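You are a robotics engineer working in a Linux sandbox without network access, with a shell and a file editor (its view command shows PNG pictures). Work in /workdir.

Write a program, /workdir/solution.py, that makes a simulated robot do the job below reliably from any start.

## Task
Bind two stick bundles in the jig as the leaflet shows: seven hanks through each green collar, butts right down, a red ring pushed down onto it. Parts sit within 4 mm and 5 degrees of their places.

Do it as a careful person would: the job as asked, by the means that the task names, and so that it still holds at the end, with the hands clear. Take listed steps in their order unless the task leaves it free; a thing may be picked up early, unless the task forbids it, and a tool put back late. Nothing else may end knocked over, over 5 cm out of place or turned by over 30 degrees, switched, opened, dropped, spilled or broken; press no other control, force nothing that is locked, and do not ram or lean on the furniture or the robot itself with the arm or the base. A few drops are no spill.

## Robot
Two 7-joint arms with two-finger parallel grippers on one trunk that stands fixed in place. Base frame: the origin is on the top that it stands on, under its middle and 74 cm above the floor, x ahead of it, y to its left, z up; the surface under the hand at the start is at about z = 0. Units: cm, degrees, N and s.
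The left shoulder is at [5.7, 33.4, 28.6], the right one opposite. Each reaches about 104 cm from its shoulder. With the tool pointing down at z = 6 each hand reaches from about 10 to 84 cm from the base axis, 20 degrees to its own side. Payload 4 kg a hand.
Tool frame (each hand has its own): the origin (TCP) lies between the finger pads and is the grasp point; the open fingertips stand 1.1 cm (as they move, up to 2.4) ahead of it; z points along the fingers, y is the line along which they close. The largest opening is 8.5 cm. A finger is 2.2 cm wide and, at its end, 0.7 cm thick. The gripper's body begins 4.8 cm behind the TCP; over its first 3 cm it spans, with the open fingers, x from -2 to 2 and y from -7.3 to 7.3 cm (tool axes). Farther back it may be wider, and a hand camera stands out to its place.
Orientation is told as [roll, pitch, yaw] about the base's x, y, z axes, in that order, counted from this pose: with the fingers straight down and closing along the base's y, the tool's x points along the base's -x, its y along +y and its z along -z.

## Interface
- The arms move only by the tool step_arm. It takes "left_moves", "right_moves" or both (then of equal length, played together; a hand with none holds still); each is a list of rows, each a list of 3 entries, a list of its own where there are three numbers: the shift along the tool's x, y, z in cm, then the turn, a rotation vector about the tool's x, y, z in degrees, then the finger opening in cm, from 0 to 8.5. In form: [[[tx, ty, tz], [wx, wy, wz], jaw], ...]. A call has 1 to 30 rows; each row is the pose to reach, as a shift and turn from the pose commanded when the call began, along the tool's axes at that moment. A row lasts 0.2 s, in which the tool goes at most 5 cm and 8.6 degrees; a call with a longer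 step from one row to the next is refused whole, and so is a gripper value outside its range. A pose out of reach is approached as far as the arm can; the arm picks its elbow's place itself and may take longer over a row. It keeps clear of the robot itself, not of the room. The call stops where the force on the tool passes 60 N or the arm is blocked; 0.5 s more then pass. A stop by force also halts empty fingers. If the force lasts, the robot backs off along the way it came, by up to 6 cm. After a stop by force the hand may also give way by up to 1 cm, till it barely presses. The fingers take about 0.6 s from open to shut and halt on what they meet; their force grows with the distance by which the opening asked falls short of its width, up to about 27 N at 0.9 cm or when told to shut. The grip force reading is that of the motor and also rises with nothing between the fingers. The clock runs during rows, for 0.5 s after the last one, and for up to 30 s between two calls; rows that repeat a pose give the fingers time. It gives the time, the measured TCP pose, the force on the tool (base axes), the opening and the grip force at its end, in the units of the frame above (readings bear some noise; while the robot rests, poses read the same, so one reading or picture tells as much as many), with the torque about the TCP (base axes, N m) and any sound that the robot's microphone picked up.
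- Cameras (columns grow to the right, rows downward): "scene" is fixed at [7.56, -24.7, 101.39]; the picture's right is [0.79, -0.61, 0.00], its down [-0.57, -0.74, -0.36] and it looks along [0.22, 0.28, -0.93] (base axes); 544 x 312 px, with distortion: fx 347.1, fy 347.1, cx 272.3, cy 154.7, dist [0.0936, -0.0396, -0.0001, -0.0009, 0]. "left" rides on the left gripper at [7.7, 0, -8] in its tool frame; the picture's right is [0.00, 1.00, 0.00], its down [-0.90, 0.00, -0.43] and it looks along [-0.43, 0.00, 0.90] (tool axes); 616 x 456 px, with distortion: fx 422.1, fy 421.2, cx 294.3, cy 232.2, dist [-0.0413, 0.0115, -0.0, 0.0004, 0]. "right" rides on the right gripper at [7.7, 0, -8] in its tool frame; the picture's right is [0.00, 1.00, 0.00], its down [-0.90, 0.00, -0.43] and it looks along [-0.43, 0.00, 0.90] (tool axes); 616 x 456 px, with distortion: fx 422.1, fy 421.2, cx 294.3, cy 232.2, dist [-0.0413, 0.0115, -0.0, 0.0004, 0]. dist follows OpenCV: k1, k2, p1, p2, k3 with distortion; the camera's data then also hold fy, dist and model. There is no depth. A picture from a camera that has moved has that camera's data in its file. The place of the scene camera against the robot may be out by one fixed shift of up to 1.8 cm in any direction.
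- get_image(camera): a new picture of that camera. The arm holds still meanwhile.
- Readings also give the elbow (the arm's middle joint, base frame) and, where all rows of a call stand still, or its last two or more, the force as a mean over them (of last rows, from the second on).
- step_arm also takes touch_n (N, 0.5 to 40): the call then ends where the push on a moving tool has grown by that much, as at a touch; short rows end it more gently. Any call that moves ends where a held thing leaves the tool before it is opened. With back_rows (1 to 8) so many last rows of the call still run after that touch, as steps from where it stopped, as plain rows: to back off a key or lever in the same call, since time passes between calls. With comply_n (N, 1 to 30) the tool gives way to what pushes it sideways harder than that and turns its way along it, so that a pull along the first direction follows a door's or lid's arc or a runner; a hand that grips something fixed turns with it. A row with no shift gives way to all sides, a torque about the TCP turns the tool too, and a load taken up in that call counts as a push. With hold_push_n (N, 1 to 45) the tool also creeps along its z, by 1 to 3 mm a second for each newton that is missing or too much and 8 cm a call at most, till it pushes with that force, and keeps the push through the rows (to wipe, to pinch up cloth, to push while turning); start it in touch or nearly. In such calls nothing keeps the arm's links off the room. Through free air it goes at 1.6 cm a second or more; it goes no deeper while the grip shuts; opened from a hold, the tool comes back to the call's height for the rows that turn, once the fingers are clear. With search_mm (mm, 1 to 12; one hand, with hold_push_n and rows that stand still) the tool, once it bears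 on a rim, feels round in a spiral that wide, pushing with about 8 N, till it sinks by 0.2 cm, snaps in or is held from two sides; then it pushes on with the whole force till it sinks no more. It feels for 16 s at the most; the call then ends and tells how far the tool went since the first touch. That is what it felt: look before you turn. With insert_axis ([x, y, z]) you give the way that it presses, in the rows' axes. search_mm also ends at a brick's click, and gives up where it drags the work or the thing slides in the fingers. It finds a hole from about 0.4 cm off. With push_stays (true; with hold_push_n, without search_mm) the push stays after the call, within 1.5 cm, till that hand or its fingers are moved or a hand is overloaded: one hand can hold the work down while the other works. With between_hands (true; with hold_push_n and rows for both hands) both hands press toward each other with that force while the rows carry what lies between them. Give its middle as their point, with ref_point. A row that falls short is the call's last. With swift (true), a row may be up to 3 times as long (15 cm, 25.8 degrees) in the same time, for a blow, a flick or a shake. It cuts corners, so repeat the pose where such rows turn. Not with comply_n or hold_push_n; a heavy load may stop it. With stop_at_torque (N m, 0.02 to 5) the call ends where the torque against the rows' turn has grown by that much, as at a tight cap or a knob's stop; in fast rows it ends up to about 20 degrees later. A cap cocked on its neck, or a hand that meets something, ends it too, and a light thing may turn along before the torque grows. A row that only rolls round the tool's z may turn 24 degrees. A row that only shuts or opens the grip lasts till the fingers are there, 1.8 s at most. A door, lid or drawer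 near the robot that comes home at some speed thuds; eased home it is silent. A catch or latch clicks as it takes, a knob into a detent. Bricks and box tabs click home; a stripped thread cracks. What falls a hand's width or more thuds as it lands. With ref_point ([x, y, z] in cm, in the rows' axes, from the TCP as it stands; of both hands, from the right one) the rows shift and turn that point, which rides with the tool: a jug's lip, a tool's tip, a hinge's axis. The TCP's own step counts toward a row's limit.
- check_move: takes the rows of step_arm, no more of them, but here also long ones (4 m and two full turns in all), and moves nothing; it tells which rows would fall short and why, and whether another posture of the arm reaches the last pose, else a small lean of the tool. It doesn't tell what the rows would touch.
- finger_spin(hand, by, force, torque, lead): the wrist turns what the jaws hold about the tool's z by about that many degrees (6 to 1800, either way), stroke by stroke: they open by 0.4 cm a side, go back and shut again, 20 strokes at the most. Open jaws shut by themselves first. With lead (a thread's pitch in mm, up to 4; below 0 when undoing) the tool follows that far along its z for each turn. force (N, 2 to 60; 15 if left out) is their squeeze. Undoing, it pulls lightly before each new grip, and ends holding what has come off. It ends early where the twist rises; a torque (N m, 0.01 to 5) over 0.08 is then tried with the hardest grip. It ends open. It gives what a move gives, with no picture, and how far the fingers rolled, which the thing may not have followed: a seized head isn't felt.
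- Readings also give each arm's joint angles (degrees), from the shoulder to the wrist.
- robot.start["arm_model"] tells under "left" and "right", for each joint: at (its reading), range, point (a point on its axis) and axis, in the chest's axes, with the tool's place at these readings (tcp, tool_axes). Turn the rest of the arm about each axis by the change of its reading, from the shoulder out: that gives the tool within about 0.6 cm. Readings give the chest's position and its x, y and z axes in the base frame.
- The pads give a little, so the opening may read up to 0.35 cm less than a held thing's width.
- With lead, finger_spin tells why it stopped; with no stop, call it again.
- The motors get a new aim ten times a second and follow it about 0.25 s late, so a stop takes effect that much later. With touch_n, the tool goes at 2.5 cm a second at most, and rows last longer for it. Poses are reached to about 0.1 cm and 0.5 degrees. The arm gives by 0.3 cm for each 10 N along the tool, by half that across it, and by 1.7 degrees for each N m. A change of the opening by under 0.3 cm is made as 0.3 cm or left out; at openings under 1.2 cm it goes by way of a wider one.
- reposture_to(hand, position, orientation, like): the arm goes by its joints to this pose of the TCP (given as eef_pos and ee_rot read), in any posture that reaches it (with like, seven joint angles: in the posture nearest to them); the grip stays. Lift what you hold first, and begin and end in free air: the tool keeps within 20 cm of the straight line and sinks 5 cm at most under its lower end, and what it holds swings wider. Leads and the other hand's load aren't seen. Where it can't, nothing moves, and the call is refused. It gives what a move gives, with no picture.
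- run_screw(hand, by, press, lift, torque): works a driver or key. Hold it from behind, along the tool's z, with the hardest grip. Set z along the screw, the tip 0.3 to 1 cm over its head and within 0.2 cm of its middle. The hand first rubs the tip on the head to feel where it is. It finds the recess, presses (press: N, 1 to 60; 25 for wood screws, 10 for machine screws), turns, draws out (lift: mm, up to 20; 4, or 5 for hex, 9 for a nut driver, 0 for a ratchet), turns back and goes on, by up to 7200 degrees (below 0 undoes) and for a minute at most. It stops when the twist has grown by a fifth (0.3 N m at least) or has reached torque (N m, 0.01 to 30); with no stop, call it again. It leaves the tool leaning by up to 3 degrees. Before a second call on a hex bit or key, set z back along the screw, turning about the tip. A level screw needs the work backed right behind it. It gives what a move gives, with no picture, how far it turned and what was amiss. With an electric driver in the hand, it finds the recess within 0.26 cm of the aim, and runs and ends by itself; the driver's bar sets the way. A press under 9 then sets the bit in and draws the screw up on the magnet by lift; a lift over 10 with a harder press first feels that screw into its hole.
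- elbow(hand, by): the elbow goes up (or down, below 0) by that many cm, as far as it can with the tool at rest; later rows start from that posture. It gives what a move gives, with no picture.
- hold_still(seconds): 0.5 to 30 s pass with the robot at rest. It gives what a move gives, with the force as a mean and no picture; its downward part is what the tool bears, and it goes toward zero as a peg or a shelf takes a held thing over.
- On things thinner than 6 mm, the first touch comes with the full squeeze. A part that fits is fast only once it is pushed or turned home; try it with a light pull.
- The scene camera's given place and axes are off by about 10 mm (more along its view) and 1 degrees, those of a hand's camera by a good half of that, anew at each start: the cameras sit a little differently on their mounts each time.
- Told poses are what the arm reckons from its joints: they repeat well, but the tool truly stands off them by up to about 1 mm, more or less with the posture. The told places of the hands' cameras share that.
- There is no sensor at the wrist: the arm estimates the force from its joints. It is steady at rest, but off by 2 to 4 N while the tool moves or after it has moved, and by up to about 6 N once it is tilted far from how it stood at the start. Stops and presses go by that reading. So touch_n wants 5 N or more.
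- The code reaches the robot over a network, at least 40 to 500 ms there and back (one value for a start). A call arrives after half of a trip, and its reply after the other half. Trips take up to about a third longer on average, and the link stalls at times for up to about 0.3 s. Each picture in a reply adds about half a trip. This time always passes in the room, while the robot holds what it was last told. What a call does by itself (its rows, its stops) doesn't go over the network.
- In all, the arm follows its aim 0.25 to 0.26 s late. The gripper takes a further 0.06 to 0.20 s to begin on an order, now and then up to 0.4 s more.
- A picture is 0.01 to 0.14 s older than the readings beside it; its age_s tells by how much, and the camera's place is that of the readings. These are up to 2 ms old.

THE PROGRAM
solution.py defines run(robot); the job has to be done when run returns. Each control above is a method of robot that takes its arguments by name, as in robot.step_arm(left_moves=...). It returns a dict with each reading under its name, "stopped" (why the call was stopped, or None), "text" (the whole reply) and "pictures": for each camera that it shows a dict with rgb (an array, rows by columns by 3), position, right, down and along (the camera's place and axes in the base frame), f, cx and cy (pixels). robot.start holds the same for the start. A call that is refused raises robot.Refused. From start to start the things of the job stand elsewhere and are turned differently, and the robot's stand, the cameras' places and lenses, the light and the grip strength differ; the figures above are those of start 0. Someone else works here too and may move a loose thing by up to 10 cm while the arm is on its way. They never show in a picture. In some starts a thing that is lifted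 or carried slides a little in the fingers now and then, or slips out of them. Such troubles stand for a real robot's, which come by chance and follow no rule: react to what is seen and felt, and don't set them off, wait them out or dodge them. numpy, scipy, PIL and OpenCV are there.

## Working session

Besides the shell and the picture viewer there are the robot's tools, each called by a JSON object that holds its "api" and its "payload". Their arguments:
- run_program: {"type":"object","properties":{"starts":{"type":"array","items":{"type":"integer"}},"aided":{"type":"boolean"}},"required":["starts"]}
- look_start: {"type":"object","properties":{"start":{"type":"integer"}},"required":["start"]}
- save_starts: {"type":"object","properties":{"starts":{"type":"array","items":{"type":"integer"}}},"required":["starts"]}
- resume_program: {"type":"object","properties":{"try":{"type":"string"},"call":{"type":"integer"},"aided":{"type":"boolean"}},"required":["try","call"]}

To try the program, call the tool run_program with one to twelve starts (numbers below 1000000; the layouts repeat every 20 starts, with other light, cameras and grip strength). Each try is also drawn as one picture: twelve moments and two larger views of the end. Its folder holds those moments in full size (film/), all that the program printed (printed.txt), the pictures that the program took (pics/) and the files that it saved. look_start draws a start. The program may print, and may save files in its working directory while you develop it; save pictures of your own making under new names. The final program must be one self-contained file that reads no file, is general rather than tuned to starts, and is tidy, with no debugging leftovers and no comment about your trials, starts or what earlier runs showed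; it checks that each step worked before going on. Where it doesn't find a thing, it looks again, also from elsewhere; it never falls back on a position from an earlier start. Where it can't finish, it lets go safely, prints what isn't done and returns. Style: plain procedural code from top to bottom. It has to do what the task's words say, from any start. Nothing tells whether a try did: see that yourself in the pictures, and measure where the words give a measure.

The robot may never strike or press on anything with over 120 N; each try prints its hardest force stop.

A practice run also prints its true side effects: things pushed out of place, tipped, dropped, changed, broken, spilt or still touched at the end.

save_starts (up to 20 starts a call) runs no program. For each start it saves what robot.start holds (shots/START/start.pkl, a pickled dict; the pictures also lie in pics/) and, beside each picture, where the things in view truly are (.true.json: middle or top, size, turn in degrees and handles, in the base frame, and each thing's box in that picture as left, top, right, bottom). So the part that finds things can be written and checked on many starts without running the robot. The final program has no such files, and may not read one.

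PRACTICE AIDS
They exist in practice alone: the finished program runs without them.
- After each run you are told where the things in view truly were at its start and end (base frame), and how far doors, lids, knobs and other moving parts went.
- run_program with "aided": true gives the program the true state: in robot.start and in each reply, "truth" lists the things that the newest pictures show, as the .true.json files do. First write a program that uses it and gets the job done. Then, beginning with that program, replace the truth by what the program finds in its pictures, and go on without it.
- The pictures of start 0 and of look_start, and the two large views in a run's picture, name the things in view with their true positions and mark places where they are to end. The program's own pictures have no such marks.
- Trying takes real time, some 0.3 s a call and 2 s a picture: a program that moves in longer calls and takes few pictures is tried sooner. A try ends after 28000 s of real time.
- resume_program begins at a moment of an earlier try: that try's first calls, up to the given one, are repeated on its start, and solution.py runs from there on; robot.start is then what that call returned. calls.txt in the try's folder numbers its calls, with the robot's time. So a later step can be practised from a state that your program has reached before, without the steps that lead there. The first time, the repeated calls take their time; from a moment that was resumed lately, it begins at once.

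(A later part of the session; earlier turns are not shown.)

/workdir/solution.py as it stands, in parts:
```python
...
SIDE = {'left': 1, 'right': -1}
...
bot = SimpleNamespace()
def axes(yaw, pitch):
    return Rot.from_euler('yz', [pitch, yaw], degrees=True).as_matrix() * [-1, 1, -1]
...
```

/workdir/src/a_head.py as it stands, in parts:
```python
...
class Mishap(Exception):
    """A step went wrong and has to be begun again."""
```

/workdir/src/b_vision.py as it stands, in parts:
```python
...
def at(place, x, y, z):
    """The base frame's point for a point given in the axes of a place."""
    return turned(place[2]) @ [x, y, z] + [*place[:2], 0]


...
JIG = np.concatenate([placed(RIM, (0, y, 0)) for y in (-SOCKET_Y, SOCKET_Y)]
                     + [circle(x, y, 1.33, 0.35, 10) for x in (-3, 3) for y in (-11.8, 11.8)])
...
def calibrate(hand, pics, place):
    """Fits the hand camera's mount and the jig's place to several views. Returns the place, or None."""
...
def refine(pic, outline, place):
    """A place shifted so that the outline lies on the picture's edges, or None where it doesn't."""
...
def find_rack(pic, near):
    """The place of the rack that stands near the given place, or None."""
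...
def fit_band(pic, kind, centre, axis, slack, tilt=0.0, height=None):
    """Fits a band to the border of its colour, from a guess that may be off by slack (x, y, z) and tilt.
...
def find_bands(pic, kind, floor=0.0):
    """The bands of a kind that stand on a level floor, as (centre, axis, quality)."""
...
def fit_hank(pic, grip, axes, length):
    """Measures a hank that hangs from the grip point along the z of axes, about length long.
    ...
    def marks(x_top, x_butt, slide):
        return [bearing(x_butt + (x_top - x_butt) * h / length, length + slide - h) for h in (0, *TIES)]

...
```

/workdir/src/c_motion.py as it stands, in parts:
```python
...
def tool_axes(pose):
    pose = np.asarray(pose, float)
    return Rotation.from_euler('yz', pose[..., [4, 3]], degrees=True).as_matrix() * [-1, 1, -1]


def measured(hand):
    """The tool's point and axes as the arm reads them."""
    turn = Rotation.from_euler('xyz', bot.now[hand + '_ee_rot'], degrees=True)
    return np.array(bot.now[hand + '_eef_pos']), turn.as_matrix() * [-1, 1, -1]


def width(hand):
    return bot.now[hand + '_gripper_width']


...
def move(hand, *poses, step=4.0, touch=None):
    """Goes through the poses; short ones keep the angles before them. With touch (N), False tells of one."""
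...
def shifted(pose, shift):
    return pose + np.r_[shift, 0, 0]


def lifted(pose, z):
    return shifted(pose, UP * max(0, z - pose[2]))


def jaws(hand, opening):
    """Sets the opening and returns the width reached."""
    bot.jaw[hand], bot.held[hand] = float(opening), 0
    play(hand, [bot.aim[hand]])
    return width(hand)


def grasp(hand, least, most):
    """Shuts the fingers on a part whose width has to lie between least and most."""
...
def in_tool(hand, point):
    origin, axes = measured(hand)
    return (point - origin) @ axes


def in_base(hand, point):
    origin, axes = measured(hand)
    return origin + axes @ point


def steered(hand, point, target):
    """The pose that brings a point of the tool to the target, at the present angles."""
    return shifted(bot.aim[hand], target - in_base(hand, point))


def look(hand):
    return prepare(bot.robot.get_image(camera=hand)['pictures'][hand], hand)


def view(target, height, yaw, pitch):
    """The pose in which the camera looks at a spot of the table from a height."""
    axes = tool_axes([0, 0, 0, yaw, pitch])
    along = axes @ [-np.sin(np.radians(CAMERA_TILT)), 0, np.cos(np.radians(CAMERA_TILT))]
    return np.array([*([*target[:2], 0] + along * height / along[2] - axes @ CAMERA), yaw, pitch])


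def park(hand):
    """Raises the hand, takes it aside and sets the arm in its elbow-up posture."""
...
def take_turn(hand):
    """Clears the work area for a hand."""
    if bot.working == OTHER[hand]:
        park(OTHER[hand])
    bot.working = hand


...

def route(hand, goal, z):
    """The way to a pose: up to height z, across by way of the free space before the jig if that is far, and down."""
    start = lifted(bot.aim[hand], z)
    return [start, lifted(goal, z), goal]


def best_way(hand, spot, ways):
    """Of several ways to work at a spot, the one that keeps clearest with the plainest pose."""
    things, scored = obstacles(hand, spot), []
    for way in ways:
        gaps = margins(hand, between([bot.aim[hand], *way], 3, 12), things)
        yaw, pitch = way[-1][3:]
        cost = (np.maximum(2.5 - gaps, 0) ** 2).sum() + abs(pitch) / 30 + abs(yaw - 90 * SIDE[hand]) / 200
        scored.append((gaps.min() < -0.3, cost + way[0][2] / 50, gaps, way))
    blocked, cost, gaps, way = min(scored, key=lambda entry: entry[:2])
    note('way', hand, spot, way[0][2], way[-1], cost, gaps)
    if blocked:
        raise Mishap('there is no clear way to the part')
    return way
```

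View /workdir/scratch/a.png

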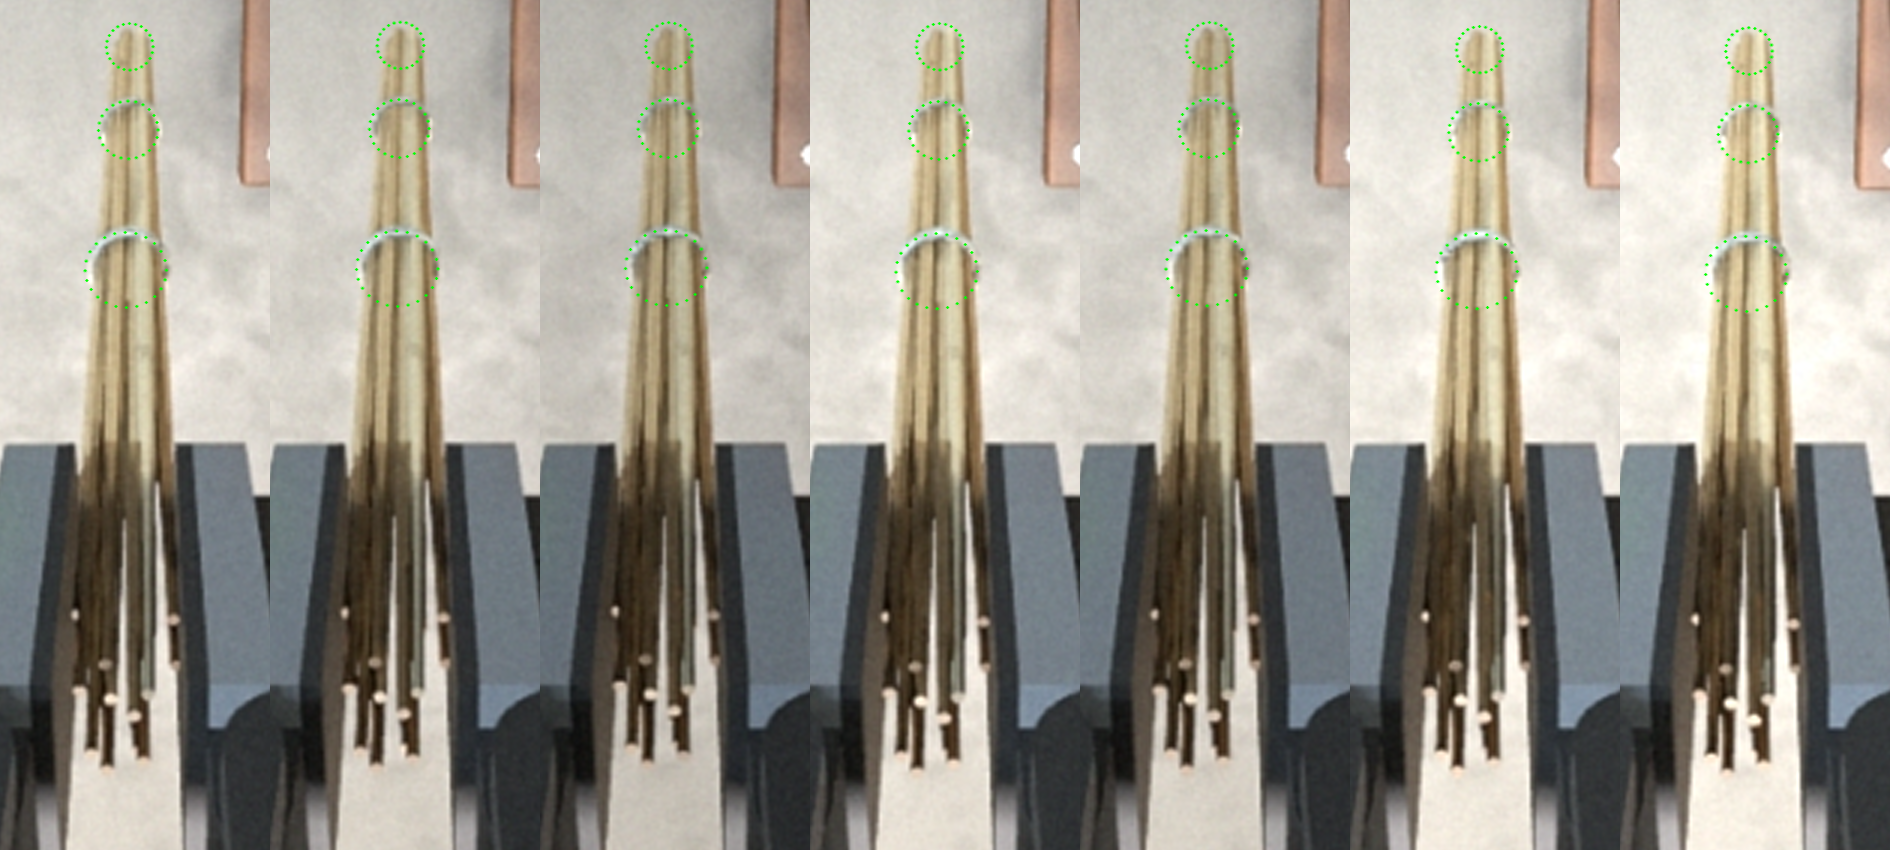

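```bash
cd /workdir; python3 - <<'E'
s=open('src/b_vision.py').read()
s=s.replace("for h in (0, *TIES)]","for h in (0.75, *TIES)]")
open('src/b_vision.py','w').write(s)
s=open('src/c_motion.py').read()
a=s.index("def route("); b=s.index("def best_way")
s=s[:a]+'''def routes(hand, goal):
    """Ways to a pose: up to a low or a high level, across directly or by the front of the jig, and down."""
    front = [*at(bot.jig[hand], -5, SIDE[hand] * SOCKET_Y, 0), 90 * SIDE[hand], goal[4]]
    return [[lifted(bot.aim[hand], z), *[lifted(np.array(pose), z) for pose in via], lifted(goal, z), goal]
            for z, via in ((13, []), (TRAVEL_Z, []), (TRAVEL_Z, [front]))]


'''+s[b:]
s=s.replace("scored.append((gaps.min() < -0.3, cost + way[0][2] / 50, gaps, way))","scored.append((gaps.min() < -0.3, cost + way[-2][2] / 50 + len(way) / 4, gaps, way))")
s=s.replace("note('way', hand, spot, way[0][2],","note('way', hand, spot, len(way), way[-2][2],")
open('src/c_motion.py','w').write(s)
E
cat > src/d_job.py <<'E'


# ---------------------------------------------------------------- getting to know the bench

def socket(hand, z, jig=None):
    return at(bot.jig[hand] if jig is None else jig, 0, SIDE[hand] * SOCKET_Y, z)


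def hole(hand, index):
    x, y = HOLES[index]
    return at(bot.rack[hand], x, SIDE[hand] * y, HOLE_FLOOR_Z)


def work_yaw(hand):
    """The yaw that turns the hand's camera toward the middle of the jig."""
    return 90 * SIDE[hand] + bot.jig[hand][2]


def views(hand, stations):
    """Pictures from stations (x, y toward the hand's own side, height, yaw to that side, pitch), one by one."""
    for x, y, height, yaw, pitch in stations:
        goal = view((x, y * SIDE[hand]), height, yaw * SIDE[hand], pitch)
        move(hand, lifted(bot.aim[hand], TRAVEL_Z), lifted(goal, TRAVEL_Z), goal)
        yield look(hand)


OVERVIEW = [(27, 2, 55, 90, CAMERA_TILT), (27, 30, 55, 90, CAMERA_TILT), (16, 14, 52, 120, 15), (38, 14, 52, 90, 15)]


def learn_jig(hand):
    """Finds the jig and calibrates the hand's camera on it."""
    bot.mount[hand] = np.zeros(6)
    jig = next((place for place in map(find_jig, views(hand, OVERVIEW)) if place is not None), None)
    if jig is None:
        raise Mishap('the jig was not found')
    x, y = jig[0], jig[1] * SIDE[hand]
    pics = list(views(hand, [(x, y + 2, 42, 20, 20), (x + 10, y + 2, 41, 90, 18), (x - 8, y + 2, 41, 90, 18),
                             (x, y + 5, 41, 170, 5), (x, y + 9, 40, 90, 0), (x, y + 5, 22, 90, 0)]))
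    bot.jig[hand] = calibrate(hand, pics, jig)
    if bot.jig[hand] is None:
        raise Mishap('the views of the jig do not agree')


def learn_rack(hand):
    near = at(bot.jig[hand], RACK_OFFSET[0], SIDE[hand] * RACK_OFFSET[1], 0) + [0, 0, bot.jig[hand][2]]
    x, y = near[0], near[1] * SIDE[hand]
    for pic in views(hand, [(x - 2, y - 2, 43, 90, 10), (x - 6, y, 48, 90, 20), (x + 5, y - 4, 48, 90, 15)]):
        bot.rack[hand] = find_rack(pic, near)
        if bot.rack[hand] is not None:
            return
    raise Mishap('the rack was not found')


def note_bands(pic):
    """Adds the loose bands in a picture to those known, in place of older sightings of them."""
    for kind, known in bot.bands.items():
        for centre, _, quality in sorted(find_bands(pic, kind), key=lambda band: band[2]):
            on_jig = min(np.linalg.norm(centre - at(bot.jig[pic.hand], 0, y, centre[2])) for y in (-SOCKET_Y, SOCKET_Y))
            if quality > 0.55 and on_jig > 5:
                known[:] = [old for old in known if np.linalg.norm(old - centre) > 4] + [centre]


def survey(hand, kind):
    """Looks over the bench until the loose bands of a kind are found; returns the one most to the hand's side."""
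    bot.bands = {name: [] for name in HEIGHT}
    for count, pic in enumerate(views(hand, OVERVIEW), 1):
        note_bands(pic)
        if count > 1 and len(bot.bands[kind]) >= sum((kind, side) not in bot.done for side in SIDE):
            break
    if not bot.bands[kind]:
        raise Mishap(f'no loose {kind} was found')
    return max(bot.bands[kind], key=lambda centre: centre[1] * SIDE[hand])


def jig_in(pic):
    """The jig's place as this very picture has it, so that the errors of the arm's posture drop out."""
    place = refine(pic, JIG, bot.jig[pic.hand])
    return bot.jig[pic.hand] if place is None else place


# ---------------------------------------------------------------- handling bands

YAWS = np.arange(-60, 301, 15)
BAND_OPENING = 7.0


def band_grip(kind, spot, yaw, pitch):
    """The pose that has a band, resting at the spot, between the ends of the pads."""
    pose = np.array([*spot, yaw, pitch], float)
    clear = 1.3 if kind == 'collar' else 0.45
    rise = clear + 0.9 * np.cos(np.radians(pitch)) + 1.1 * abs(np.sin(np.radians(pitch)))
    return shifted(pose, rise * UP - 1.2 * tool_axes(pose)[:, 2])


def ways_to_band(hand, kind, spot, angles, height):
    """Ways to a band's spot at each (yaw, pitch), with a last stop at a height above it."""
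    grips = [band_grip(kind, spot, *pair) for pair in angles]
    return [[*way, grip] for grip in grips
            for way in routes(hand, shifted(grip, (height - 5) * UP - 5 * tool_axes(grip)[:, 2]))]


def pick_band(hand, kind, spot, angles):
    """Takes the band that rests near the spot. Returns its centre in the tool's axes."""
    *way, grip = best_way(hand, spot, ways_to_band(hand, kind, spot, angles, 9))
    jaws(hand, BAND_OPENING)
    move(hand, *way)
    seen = [centre for centre, _, quality in find_bands(look(hand), kind, spot[2])
            if quality > 0.5 and np.linalg.norm((centre - spot)[:2]) < 2.5]
    if not seen:
        raise Mishap(f'the {kind} is no longer where it was')
    grip = shifted(grip, (seen[0] - spot) * [1, 1, 0])
    move(hand, shifted(grip, 3.5 * UP))
    if not move(hand, grip, step=0.5, touch=8):
        raise Mishap(f'the fingers met something beside the {kind}')
    grasp(hand, 4.3, 5.2)
    bot.bands[kind] = [centre for centre in bot.bands[kind] if np.linalg.norm((centre - spot)[:2]) > 2]
    return in_tool(hand, seen[0])


def held_band(hand, kind, centre):
    """Measures the band in the fingers and levels it. Returns its centre in the tool's axes, and the jig's place."""
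    pic = look(hand)
    seen, axis, quality = fit_band(pic, kind, in_base(hand, centre), UP, (0.5, 0.5, 0.5), 8)
    centre, jig, (x, _, z) = in_tool(hand, seen), jig_in(pic), axis @ measured(hand)[1]
    pitch = np.degrees(np.arctan2(x, -z))
    note('held', kind, centre, pitch - bot.aim[hand][4], quality)
    if quality < 0.45:
        raise Mishap(f'the {kind} could not be made out in the fingers')
    if abs(pitch - bot.aim[hand][4]) > 3:
        move(hand, [*bot.aim[hand][:4], pitch])
    return centre, jig


def let_go(hand):
    """Opens the fingers and draws them back from a band."""
    jaws(hand, BAND_OPENING)
    move(hand, shifted(bot.aim[hand], 2 * UP - 5 * tool_axes(bot.aim[hand])[:, 2]))


def set_band(hand, kind, centre, spot_on):
    """Sets the held band down on the spot that spot_on gives for the jig's place."""
    spot = spot_on(bot.jig[hand])
    angles = product(SIDE[hand] * YAWS, [bot.aim[hand][4]])
    move(hand, *best_way(hand, spot, ways_to_band(hand, kind, spot, angles, 11))[:-1])
    for _ in range(3):
        hover = bot.aim[hand]
        centre, jig = held_band(hand, kind, centre)
        rest = spot_on(jig) + UP * HEIGHT[kind] / 2
        move(hand, steered(hand, centre, rest + 3.0 * UP))
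        move(hand, steered(hand, centre, rest + 1.4 * UP), step=0.5, touch=6)
        move(hand, steered(hand, centre, rest - 0.6 * UP), step=0.12, touch=6)
        note('set', kind, in_base(hand, centre) - rest, bot.now['stopped'] is not None)
        if in_base(hand, centre)[2] < rest[2] + 0.4:
            let_go(hand)
            return
        move(hand, lifted(bot.aim[hand], hover[2]), hover)
    raise Mishap(f'the {kind} would not go down to its place')


def loose_band(hand, kind):
    """Finds and takes a band from the bench."""
    spot = survey(hand, kind) * [1, 1, 0]
    return pick_band(hand, kind, spot, product(SIDE[hand] * YAWS, (0, -15, 15, -30, 30, -45, 45)))


# ---------------------------------------------------------------- step 1: the collars

def collar_error(hand):
    """How far the collar in the hand's socket is off its middle, or None if there is none."""
    pic = next(views(hand, [(socket(hand, 0)[0], socket(hand, 0)[1] * SIDE[hand], 21, 90, 10)]))
    shown = COLLAR_TOP_Z - RIM_Z
    middle = socket(hand, COLLAR_TOP_Z - shown / 2, jig_in(pic))
    centre, _, quality = fit_band(pic, 'collar', middle, UP, (0.5, 0.5, 0), height=shown)
    note('collar', centre - middle, quality)
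    return centre - middle if quality > 0.45 else None


def seat_collar(hand):
    error = collar_error(hand) if bot.retry else None
    for _ in range(3):
        if error is None:
            centre = loose_band(hand, 'collar')
        else:
            centre = pick_band(hand, 'collar', socket(hand, LEDGE_Z), [(work_yaw(hand), 0)])
        set_band(hand, 'collar', centre, lambda jig: socket(hand, LEDGE_Z, jig))
        error = collar_error(hand)
        if error is not None and np.linalg.norm(error) < 0.15:
            return
    raise Mishap('the collar does not sit in the middle of its socket')


# ---------------------------------------------------------------- steps 2 and 3: the hanks

CELLS = (None, 90, 30, -30, 150, 210, 270)
HANK_GRIP_Z = 25.2
RELEASE_Z = BUNDLE_TOP_Z + 2.6


def around(hand, jig, bearing, radius):
    """A spot round the hand's socket; bearing 90 is toward the middle of the jig."""
    turn = np.radians(bearing)
    return at(jig, radius * np.cos(turn), SIDE[hand] * (SOCKET_Y - radius * np.sin(turn)), 0)


def take_hank(hand):
    """Draws the nearest hank from the rack and brings it before the socket."""
    jig, spot = bot.jig[hand], hole(hand, bot.holes[hand][0]) * [1, 1, 0]
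    jaws(hand, 4.2)
    move(hand, lifted(bot.aim[hand], 30), [*spot + 30 * UP, work_yaw(hand), 0])
    if not move(hand, spot + HANK_GRIP_Z * UP, step=0.6, touch=7):
        raise Mishap('the fingers met something beside a hank')
    bot.holes[hand].pop(0)
    grasp(hand, 0.7, 1.5)
    move(hand, spot + 33 * UP, step=2)
    move(hand, at(jig, 2, SIDE[hand] * 15, 33), at(jig, -7.5, SIDE[hand] * 11, 33), around(hand, jig, 180, 7.5) + 33 * UP, step=3)


def held_hank(hand):
    """Measures the hank in the fingers and sets it upright. Returns its butt in the tool's axes, and the jig's place."""
    for _ in range(3):
        pic = look(hand)
        butt, down, clarity = fit_hank(pic, *measured(hand), HANK_GRIP_Z - HOLE_FLOOR_Z)
        if clarity > 3:
            x, _, z = down @ measured(hand)[1]
            butt, pitch = in_tool(hand, butt), -np.degrees(np.arctan2(x, z))
            if abs(pitch - bot.aim[hand][4]) > 1:
                move(hand, [*bot.aim[hand][:4], pitch])
            return butt, jig_in(pic)
        move(hand, shifted(bot.aim[hand], [-1.5, -1.5 * SIDE[hand], 0]))
    raise Mishap('the hank could not be made out in the fingers')


def set_hank(hand, bearing):
    """Brings the held hank round the bundle, feeds it into its cell and lets it down."""
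    radius = 0 if bearing is None else CELL_PITCH
    bearing = 180 if bearing is None else 180 - (180 - bearing + 180) % 360 + 180
    for nudge in ((0, 0), (0, 0), (0, 0.15), (0, -0.15), (0.15, 0), (-0.15, 0)):
        stand = bot.aim[hand]
        butt, jig = held_hank(hand)
        cell = around(hand, jig, bearing, radius) + [*nudge, 0]
        spots = [around(hand, jig, b, 4.8) for b in np.linspace(180, bearing, int(abs(bearing - 180)) // 30 + 1)]
        way = [steered(hand, butt, spot + (COLLAR_TOP_Z + 1.1) * UP) for spot in spots + [cell]]
        move(hand, *way, step=1.6)
        move(hand, steered(hand, butt, cell + (COLLAR_TOP_Z + 0.4) * UP), step=0.5)
        low = steered(hand, butt, cell)
        low[2] = RELEASE_Z + 1.1 * abs(np.sin(np.radians(low[4])))
        entered = move(hand, low, step=0.13, touch=6)
        note('hank in', hand, bearing, butt, in_base(hand, butt) - cell, entered, bot.now[hand + '_force'])
        if entered:
            jaws(hand, 2.2)
            if jaws(hand, 0) < 0.3:
                move(hand, lifted(bot.aim[hand], 31))
                return
            bot.held[hand] = width(hand)
            note('hank stayed up', width(hand))
        move(hand, *way[::-1], stand, step=1.6)
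    raise Mishap('a hank would not go into its cell')


def add_hank(hand):
    if not bot.held[hand]:
        if not bot.holes[hand]:
            raise Mishap('the rack is empty')
        take_hank(hand)
    set_hank(hand, CELLS[bot.cells[hand]])
    bot.cells[hand] += 1


# ---------------------------------------------------------------- step 4: the rings

SIDE_PITCH = 62


def gather_tips(hand):
    """Presses the tips of the bundle together from three sides."""
    for turn in (-60, 60, 0):
        jaws(hand, 7.5)
        move(hand, lifted(bot.aim[hand], 30), [*socket(hand, 30), work_yaw(hand) + turn, 0])
        if not move(hand, socket(hand, BUNDLE_TOP_Z - 1), step=0.6, touch=7):
            raise Mishap('the fingers met something beside the bundle')
        jaws(hand, 4.6)
        note('gather', jaws(hand, 3.4), bot.now[hand + '_finger_force'])
    jaws(hand, 7.5)
    move(hand, socket(hand, 31))
    look(hand)


def ring_sits(hand):
    pic = look(hand)
    seat = socket(hand, COLLAR_TOP_Z + HEIGHT['ring'] / 2, jig_in(pic))
    centre, axis, quality = fit_band(pic, 'ring', seat, UP, (0.1, 0.1, 1), 2)
    note('ring', centre - seat, axis, quality)
    return quality > 0.3 and np.linalg.norm(centre - seat) < 0.35


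def fit_ring(hand):
    """Takes a ring from the side, by way of the rack's top, and pushes it down the bundle onto the collar."""
    gather_tips(hand)
    shelf = at(bot.rack[hand], 0, -6.5 * SIDE[hand], RACK_Z)
    set_band(hand, 'ring', loose_band(hand, 'ring'), lambda jig: shelf)
    angles = [(work_yaw(hand) - SIDE[hand] * turn, SIDE_PITCH) for turn in (0, 10, 20, 30)]
    centre = pick_band(hand, 'ring', shelf, angles)
    ways = [routes(hand, band_grip('ring', socket(hand, BUNDLE_TOP_Z + 1.5), *pair))[1]
            + [band_grip('ring', socket(hand, COLLAR_TOP_Z), *pair)] for pair in angles]
    move(hand, *best_way(hand, socket(hand, COLLAR_TOP_Z), ways)[:-1])
    half = HEIGHT['ring'] / 2
    centre, jig = held_band(hand, 'ring', centre)
    move(hand, steered(hand, centre, socket(hand, BUNDLE_TOP_Z + half + 0.4, jig)))
    for z, step, touch in ((BUNDLE_TOP_Z - 3, 0.15, 6), (COLLAR_TOP_Z + 1, 0.7, 12), (COLLAR_TOP_Z - 0.8, 0.1, 10)):
        free = move(hand, steered(hand, centre, socket(hand, z + half, jig)), step=step, touch=touch)
        note('ring down', in_base(hand, centre) - socket(hand, half, jig), free, bot.now[hand + '_force'])
        look(hand)
        if not free:
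            break
    if in_base(hand, centre)[2] > COLLAR_TOP_Z + half + 0.4:
        raise Mishap('the ring would not go down the bundle')
    jaws(hand, BAND_OPENING)
    move(hand, shifted(bot.aim[hand], UP * 0.5 - 9 * tool_axes(bot.aim[hand])[:, 2]))
    if not ring_sits(hand):
        raise Mishap('the ring does not rest on the collar')


# ---------------------------------------------------------------- the job

def attempt(step, hand, tries=4):
    take_turn(hand)
    for count in range(tries):
        bot.retry = count > 0
        try:
            return step(hand)
        except Mishap as mishap:
            note('MISHAP', step.__name__, hand, bot.now['clock'], mishap)
            if count == tries - 1 or bot.held[hand] or step is add_hank or step is fit_ring:
                raise


def run(robot):
    bot.robot, bot.now, bot.working, bot.done = robot, robot.start, None, set()
    bot.aim, bot.sent, bot.jaw, bot.mount, bot.jig, bot.rack = {}, {}, {}, {}, {}, {}
    bot.held, bot.cells = dict.fromkeys(SIDE, 0), dict.fromkeys(SIDE, 0)
    bot.holes = {hand: list(range(len(HOLES))) for hand in SIDE}
    bot.bands = {kind: [] for kind in HEIGHT}
    for hand in SIDE:
        _, pitch, yaw = bot.now[hand + '_ee_rot']
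        bot.sent[hand], bot.jaw[hand] = measured(hand), 8.5
        bot.aim[hand] = np.array([*bot.sent[hand][0], yaw, pitch])
        move(hand, lifted(bot.aim[hand], 44))
    try:
        for hand in SIDE:
            park(hand)
        for hand in SIDE:
            attempt(learn_jig, hand)
            attempt(learn_rack, hand)
        for hand in ('right', 'left'):
            attempt(seat_collar, hand)
            bot.done.add(('collar', hand))
        for hand in ('left', 'right'):
            attempt(add_hank, hand)
        for hand in ('right', 'left'):
            for _ in range(6):
                attempt(add_hank, hand)
        for hand in ('left', 'right'):
            attempt(fit_ring, hand)
            bot.done.add(('ring', hand))
        park(bot.working)
        print('done')
    except Mishap as mishap:
        print('Not done:', mishap)
E
cat > src/z_dev.py <<'E'


import builtins, traceback
np.set_printoptions(precision=2, suppress=True, linewidth=200)
LOG = []
def note(*a):
    LOG.append(f"{bot.now['clock']:6.1f} " + ' '.join(str(np.round(x, 2) if isinstance(x, (float, np.floating)) else x) for x in a))
class Spy:
    def __init__(self, robot): self.robot = robot; self.n = 0
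    def __getattr__(self, name):
        f = getattr(self.robot, name)
        if not callable(f) or name == 'Refused': return f
        def call(**k):
            r = f(**k); self.n += 1
            if name == 'get_image':
                LOG.append(f"       #{self.n} pic {k['camera']}")
            else:
                h = k.get('hand') or ('left' if 'left_moves' in k else 'right')
                heard = [l for l in r['text'].split('\n') if l.startswith('heard')]
                LOG.append(f"       #{self.n} {name[:4]} {h} t{r['clock']} {r[h + '_eef_pos']} {r[h + '_ee_rot']} F{r[h + '_force']} w{r[h + '_gripper_width']} q{np.round(r[h + '_joint angles']).astype(int)} {(r['stopped'] or '')[:150]} {heard or ''}")
            return r
        return call
real_run = run
def run(robot):
    try:
        real_run(Spy(robot))
    except Exception:
        LOG.append(traceback.format_exc()); print(traceback.format_exc()[-400:])
    finally:
        open('log.txt', 'w').write('\n'.join(LOG) + '\n')
E
cat > build.sh <<'E'
#!/bin/sh
cd /workdir; cat src/[a-z]_*.py > solution.py; python3 -c "import solution"
E
chmod +x build.sh; ./build.sh
```

```text
(no output)
```

{"api": "run_program", "payload": {"starts": [3]}}

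```text
start 3: the program ran to its end; ended at 270 s after 172 calls; force stops 0; side effects: bind hank8 is still touched; picture: runs/011_start3/film.png
truly, at the start (base frame, cm): palm stick hank middle [42.6, 34.5, 13.3], turned -90.0 degrees; palm stick hank middle [42.6, 29.5, 13.3], turned -90.0 degrees; palm stick hank middle [42.6, 24.5, 13.3], turned -90.0 degrees; palm stick hank middle [42.6, 19.5, 13.3], turned -90.0 degrees; palm stick hank middle [37.6, 32.0, 13.3], turned -90.0 degrees; palm stick hank middle [37.6, 27.0, 13.3], turned -90.0 degrees; palm stick hank middle [37.6, 22.0, 13.3], turned -90.0 degrees; green raffia collar middle [21.2, -0.3, 1.4], turned -89.0 degrees; red raffia ring middle [12.2, 15.9, 0.8], turned 55.0 degrees; palm stick hank middle [42.6, -17.5, 13.3], turned -90.0 degrees; palm stick hank middle [42.6, -22.5, 13.3], turned -90.0 degrees; palm stick hank middle [42.6, -27.5, 13.3], turned -90.0 degrees; palm stick hank middle [42.6, -32.5, 13.3], turned -90.0 degrees; palm stick hank middle [37.6, -20.0, 13.3], turned -90.0 degrees; palm stick hank middle [37.6, -25.0, 13.3], turned -90.0 degrees; palm stick hank middle [37.6, -30.0, 13.3], turned -90.0 degrees
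truly, at the end (base frame, cm): palm stick hank middle [42.6, 34.5, 13.3], turned -90.0 degrees; palm stick hank middle [42.6, 29.5, 13.3], turned -90.0 degrees; palm stick hank middle [42.6, 24.5, 13.3], turned -90.0 degrees; palm stick hank middle [34.5, 8.0, 13.7], turned -90.0 degrees; palm stick hank middle [37.6, 32.0, 13.3], turned -90.0 degrees; palm stick hank middle [37.6, 27.0, 13.3], turned -90.0 degrees; palm stick hank middle [37.6, 22.0, 13.3], turned -90.0 degrees; green raffia collar middle [34.5, 8.0, 4.8], turned -90.0 degrees; red raffia ring middle [12.2, 15.9, 0.8], turned 55.0 degrees; palm stick hank middle [20.9, -2.7, 19.7], turned -90.0 degrees; palm stick hank middle [42.6, -22.5, 13.3], turned -90.0 degrees; palm stick hank middle [42.6, -27.5, 13.3], turned -90.0 degrees; palm stick hank middle [42.6, -32.5, 13.3], turned -90.0 degrees; palm stick hank middle [37.6, -20.0, 13.3], turned -90.0 degrees; palm stick hank middle [37.6, -25.0, 13.3], turned -90.0 degrees; palm stick hank middle [37.6, -30.0, 13.3], turned -90.0 degrees
Not done: the hank could not be made out in the fingers
```

```bash
cd /workdir; grep -v '^ *#' runs/011_start3/log.txt | cut -c1-200
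```

```text
  30.7 calibrate left 12 [34.57  0.92  0.09 -0.5  -0.1  -0.96 -0.85 -0.09  0.1 ] 1305 0.22
  34.1 rack 0.64 [-0. -0.  0.] 0
  34.1 refine [ 0.03 -0.04] 127 0.94
  59.1 calibrate right 11 [34.56  1.03  0.   -0.04  0.19  1.33  0.67 -0.42  0.03] 1279 0.3
  62.3 rack 0.52 [-0.  -0.1  0. ] 0
  62.3 refine [0.01 0.07] 126 0.87
  68.2 way right [ 28.38 -16.79   0.  ] 4 12.44 [ 28.23 -16.52   3.61 -60.   -15.  ] 1.94 [ 2.29 11.86  5.09 19.99  3.36  2.59 23.24 11.44]
  78.8 way right [34.56 -5.97  3.4 ] 4 17.84 [ 34.56  -5.66   7.01 -90.   -15.  ] 1.86 [ 5.04  7.63  5.6  20.23  4.44 12.42 24.75 28.41]
  81.4 refine [0.01 0.03] 114 0.96
  81.4 held collar [0.39 0.12 1.95] -2.29 0.88
  87.6 set collar [0.02 0.03 0.23] True
  93.2 refine [0.   0.02] 104 0.68
  93.2 collar [-0.08  0.04  0.  ] 0.79
 105.7 way left [21.19 -0.37  0.  ] 4 12.4 [21.19 -0.37  3.4  90.    0.  ] 1.25 [ 4.45 17.46 10.37 19.99  3.47  2.59 26.93 11.44]
 117.5 way left [34.56  7.92  3.4 ] 4 17.8 [34.56  7.92  6.8  90.    0.  ] 1.36 [ 6.23  7.52 12.57 27.46  4.55 16.65 32.5  29.07]
 120.0 refine [-0.02 -0.02] 104 0.88
 120.0 held collar [-0.12 -0.11  2.09] -0.84 0.89
 126.3 set collar [ 0.08 -0.01  0.01] True
 131.8 refine [-0.01  0.02] 104 0.62
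 131.8 collar [ 0.06 -0.18  0.  ] 0.91
 131.8 way left [34.56  7.92  3.4 ] 4 15.8 [34.56  7.92  6.8  90.09  0.  ] 1.32 [ 4.73  7.52 12.62 28.36  5.35 17.57 28.8  24.32]
 139.3 way left [34.56  7.92  3.4 ] 4 17.8 [34.56  7.92  6.8  90.    0.  ] 1.36 [ 6.5   7.52 14.11 27.46  5.35 16.65 32.5  29.07]
 141.0 refine [-0.01 -0.  ] 104 0.88
 141.0 held collar [-0.1  -0.11  1.96] -0.9 0.89
 147.4 set collar [ 0.04 -0.06  0.03] True
 152.8 refine [-0.03  0.03] 102 0.62
 152.8 collar [ 0.03 -0.2   0.  ] 0.89
 152.8 way left [34.56  7.92  3.4 ] 4 15.8 [34.56  7.92  6.8  90.09  0.  ] 1.32 [ 4.73  7.52 12.62 28.36  5.35 17.57 28.8  24.32]
 160.3 way left [34.56  7.92  3.4 ] 4 17.8 [34.56  7.92  6.8  90.    0.  ] 1.36 [ 6.5   7.52 14.11 27.46  5.35 16.65 32.5  29.07]
 162.0 refine [-0.03 -0.03] 108 0.83
 162.0 held collar [-0.05 -0.08  1.96] -0.9 0.91
 168.2 set collar [-0.   -0.    0.03] True
 173.9 refine [-0.01  0.02] 93 0.7
 173.9 collar [ 0.   -0.15  0.  ] 0.91
 173.9 MISHAP seat_collar left 173.9 the collar does not sit in the middle of its socket
 177.4 refine [-0.05  0.05] 96 0.66
 177.4 collar [-0.   -0.15  0.  ] 0.91
 177.4 way left [34.56  7.92  3.4 ] 4 15.8 [34.56  7.92  6.8  90.09  0.  ] 1.32 [ 4.73  7.52 12.62 28.36  5.35 17.57 28.8  24.32]
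 184.9 way left [34.56  7.92  3.4 ] 4 17.8 [34.56  7.92  6.8  90.    0.  ] 1.36 [ 6.5   7.52 14.11 27.46  5.35 16.65 32.5  29.07]
 186.6 refine [-0.01  0.02] 104 0.85
 186.6 held collar [-0.09 -0.11  1.96] -0.89 0.91
 193.8 set collar [ 0.01  0.1  -0.34] True
 199.3 refine [-0.03  0.01] 104 0.71
 199.3 collar [-0.01 -0.06  0.  ] 0.9
 210.8 hank [-0.   -0.16 -0.1 ] [-0.06 -0.16 -0.01] [-0.18 -0.06] [ 0.01 -0.   -0.  ] [33.71 27.28 33.96]
 210.8 refine [ 0.01 -0.05] 92 0.79
 217.5 hank in left 180 [-0.16 -0.06 24.39] [-0.03 -0.    4.43] True [-0.6, 0.1, 0.6]
 238.7 hank [0.7  0.12 0.1 ] [0.73 0.14 0.02] [ 0.   -0.08] [ 0.02 -0.    0.  ] [13.24 15.34 17.1 ]
 239.6 refine [0.03 0.03] 96 0.77
 245.6 hank in right 180 [ 0.14 -0.08 24.42] [0.15 0.12 5.29] False [-0.3, 1.0, 0.6]
 247.5 hank [ 0.8  -0.44  0.  ] [ 0.8  -0.47  0.02] [ 0.1 -1.5] [ 0.04 -0.    0.01] [11.87 10.34 13.6 ]
 248.4 refine [0.   0.02] 91 0.76
 255.0 hank in right 180 [-0.47 -1.5  24.42] [-0.01  0.09  5.17] False [0.3, 0.6, 1.8]
 257.1 hank [ 0.7  -0.96  0.  ] [ 0.71 -0.98  0.01] [-0.08 -1.5 ] [-0.27  0.01 -0.  ] [ 2.19  3.24 15.21]
 258.2 refine [-0.    0.03] 95 0.74
 264.6 hank in right 180 [-0.98 -1.5  24.41] [0.13 0.13 5.25] False [1.3, -0.1, 1.2]
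 267.0 hank [-0.1  -0.28 -0.1 ] [-0.1  -0.37 -0.01] [-0.26 -1.5 ] [ 0.2  -0.01  0.  ] [1.08 1.04 6.6 ]
 267.8 hank [-0.1  -0.44  0.  ] [-0.05 -0.51 -0.  ] [-0.28 -1.4 ] [ 0.12 -0.01  0.  ] [0.81 0.8  6.49]
 268.7 hank [-0.3   0.12 -0.1 ] [-0.35  0.08 -0.03] [-0.3  -1.32] [-0.05  0.25 -0.01] [0.85 0.88 5.31]
 269.6 MISHAP add_hank right 269.6 the hank could not be made out in the fingers
```

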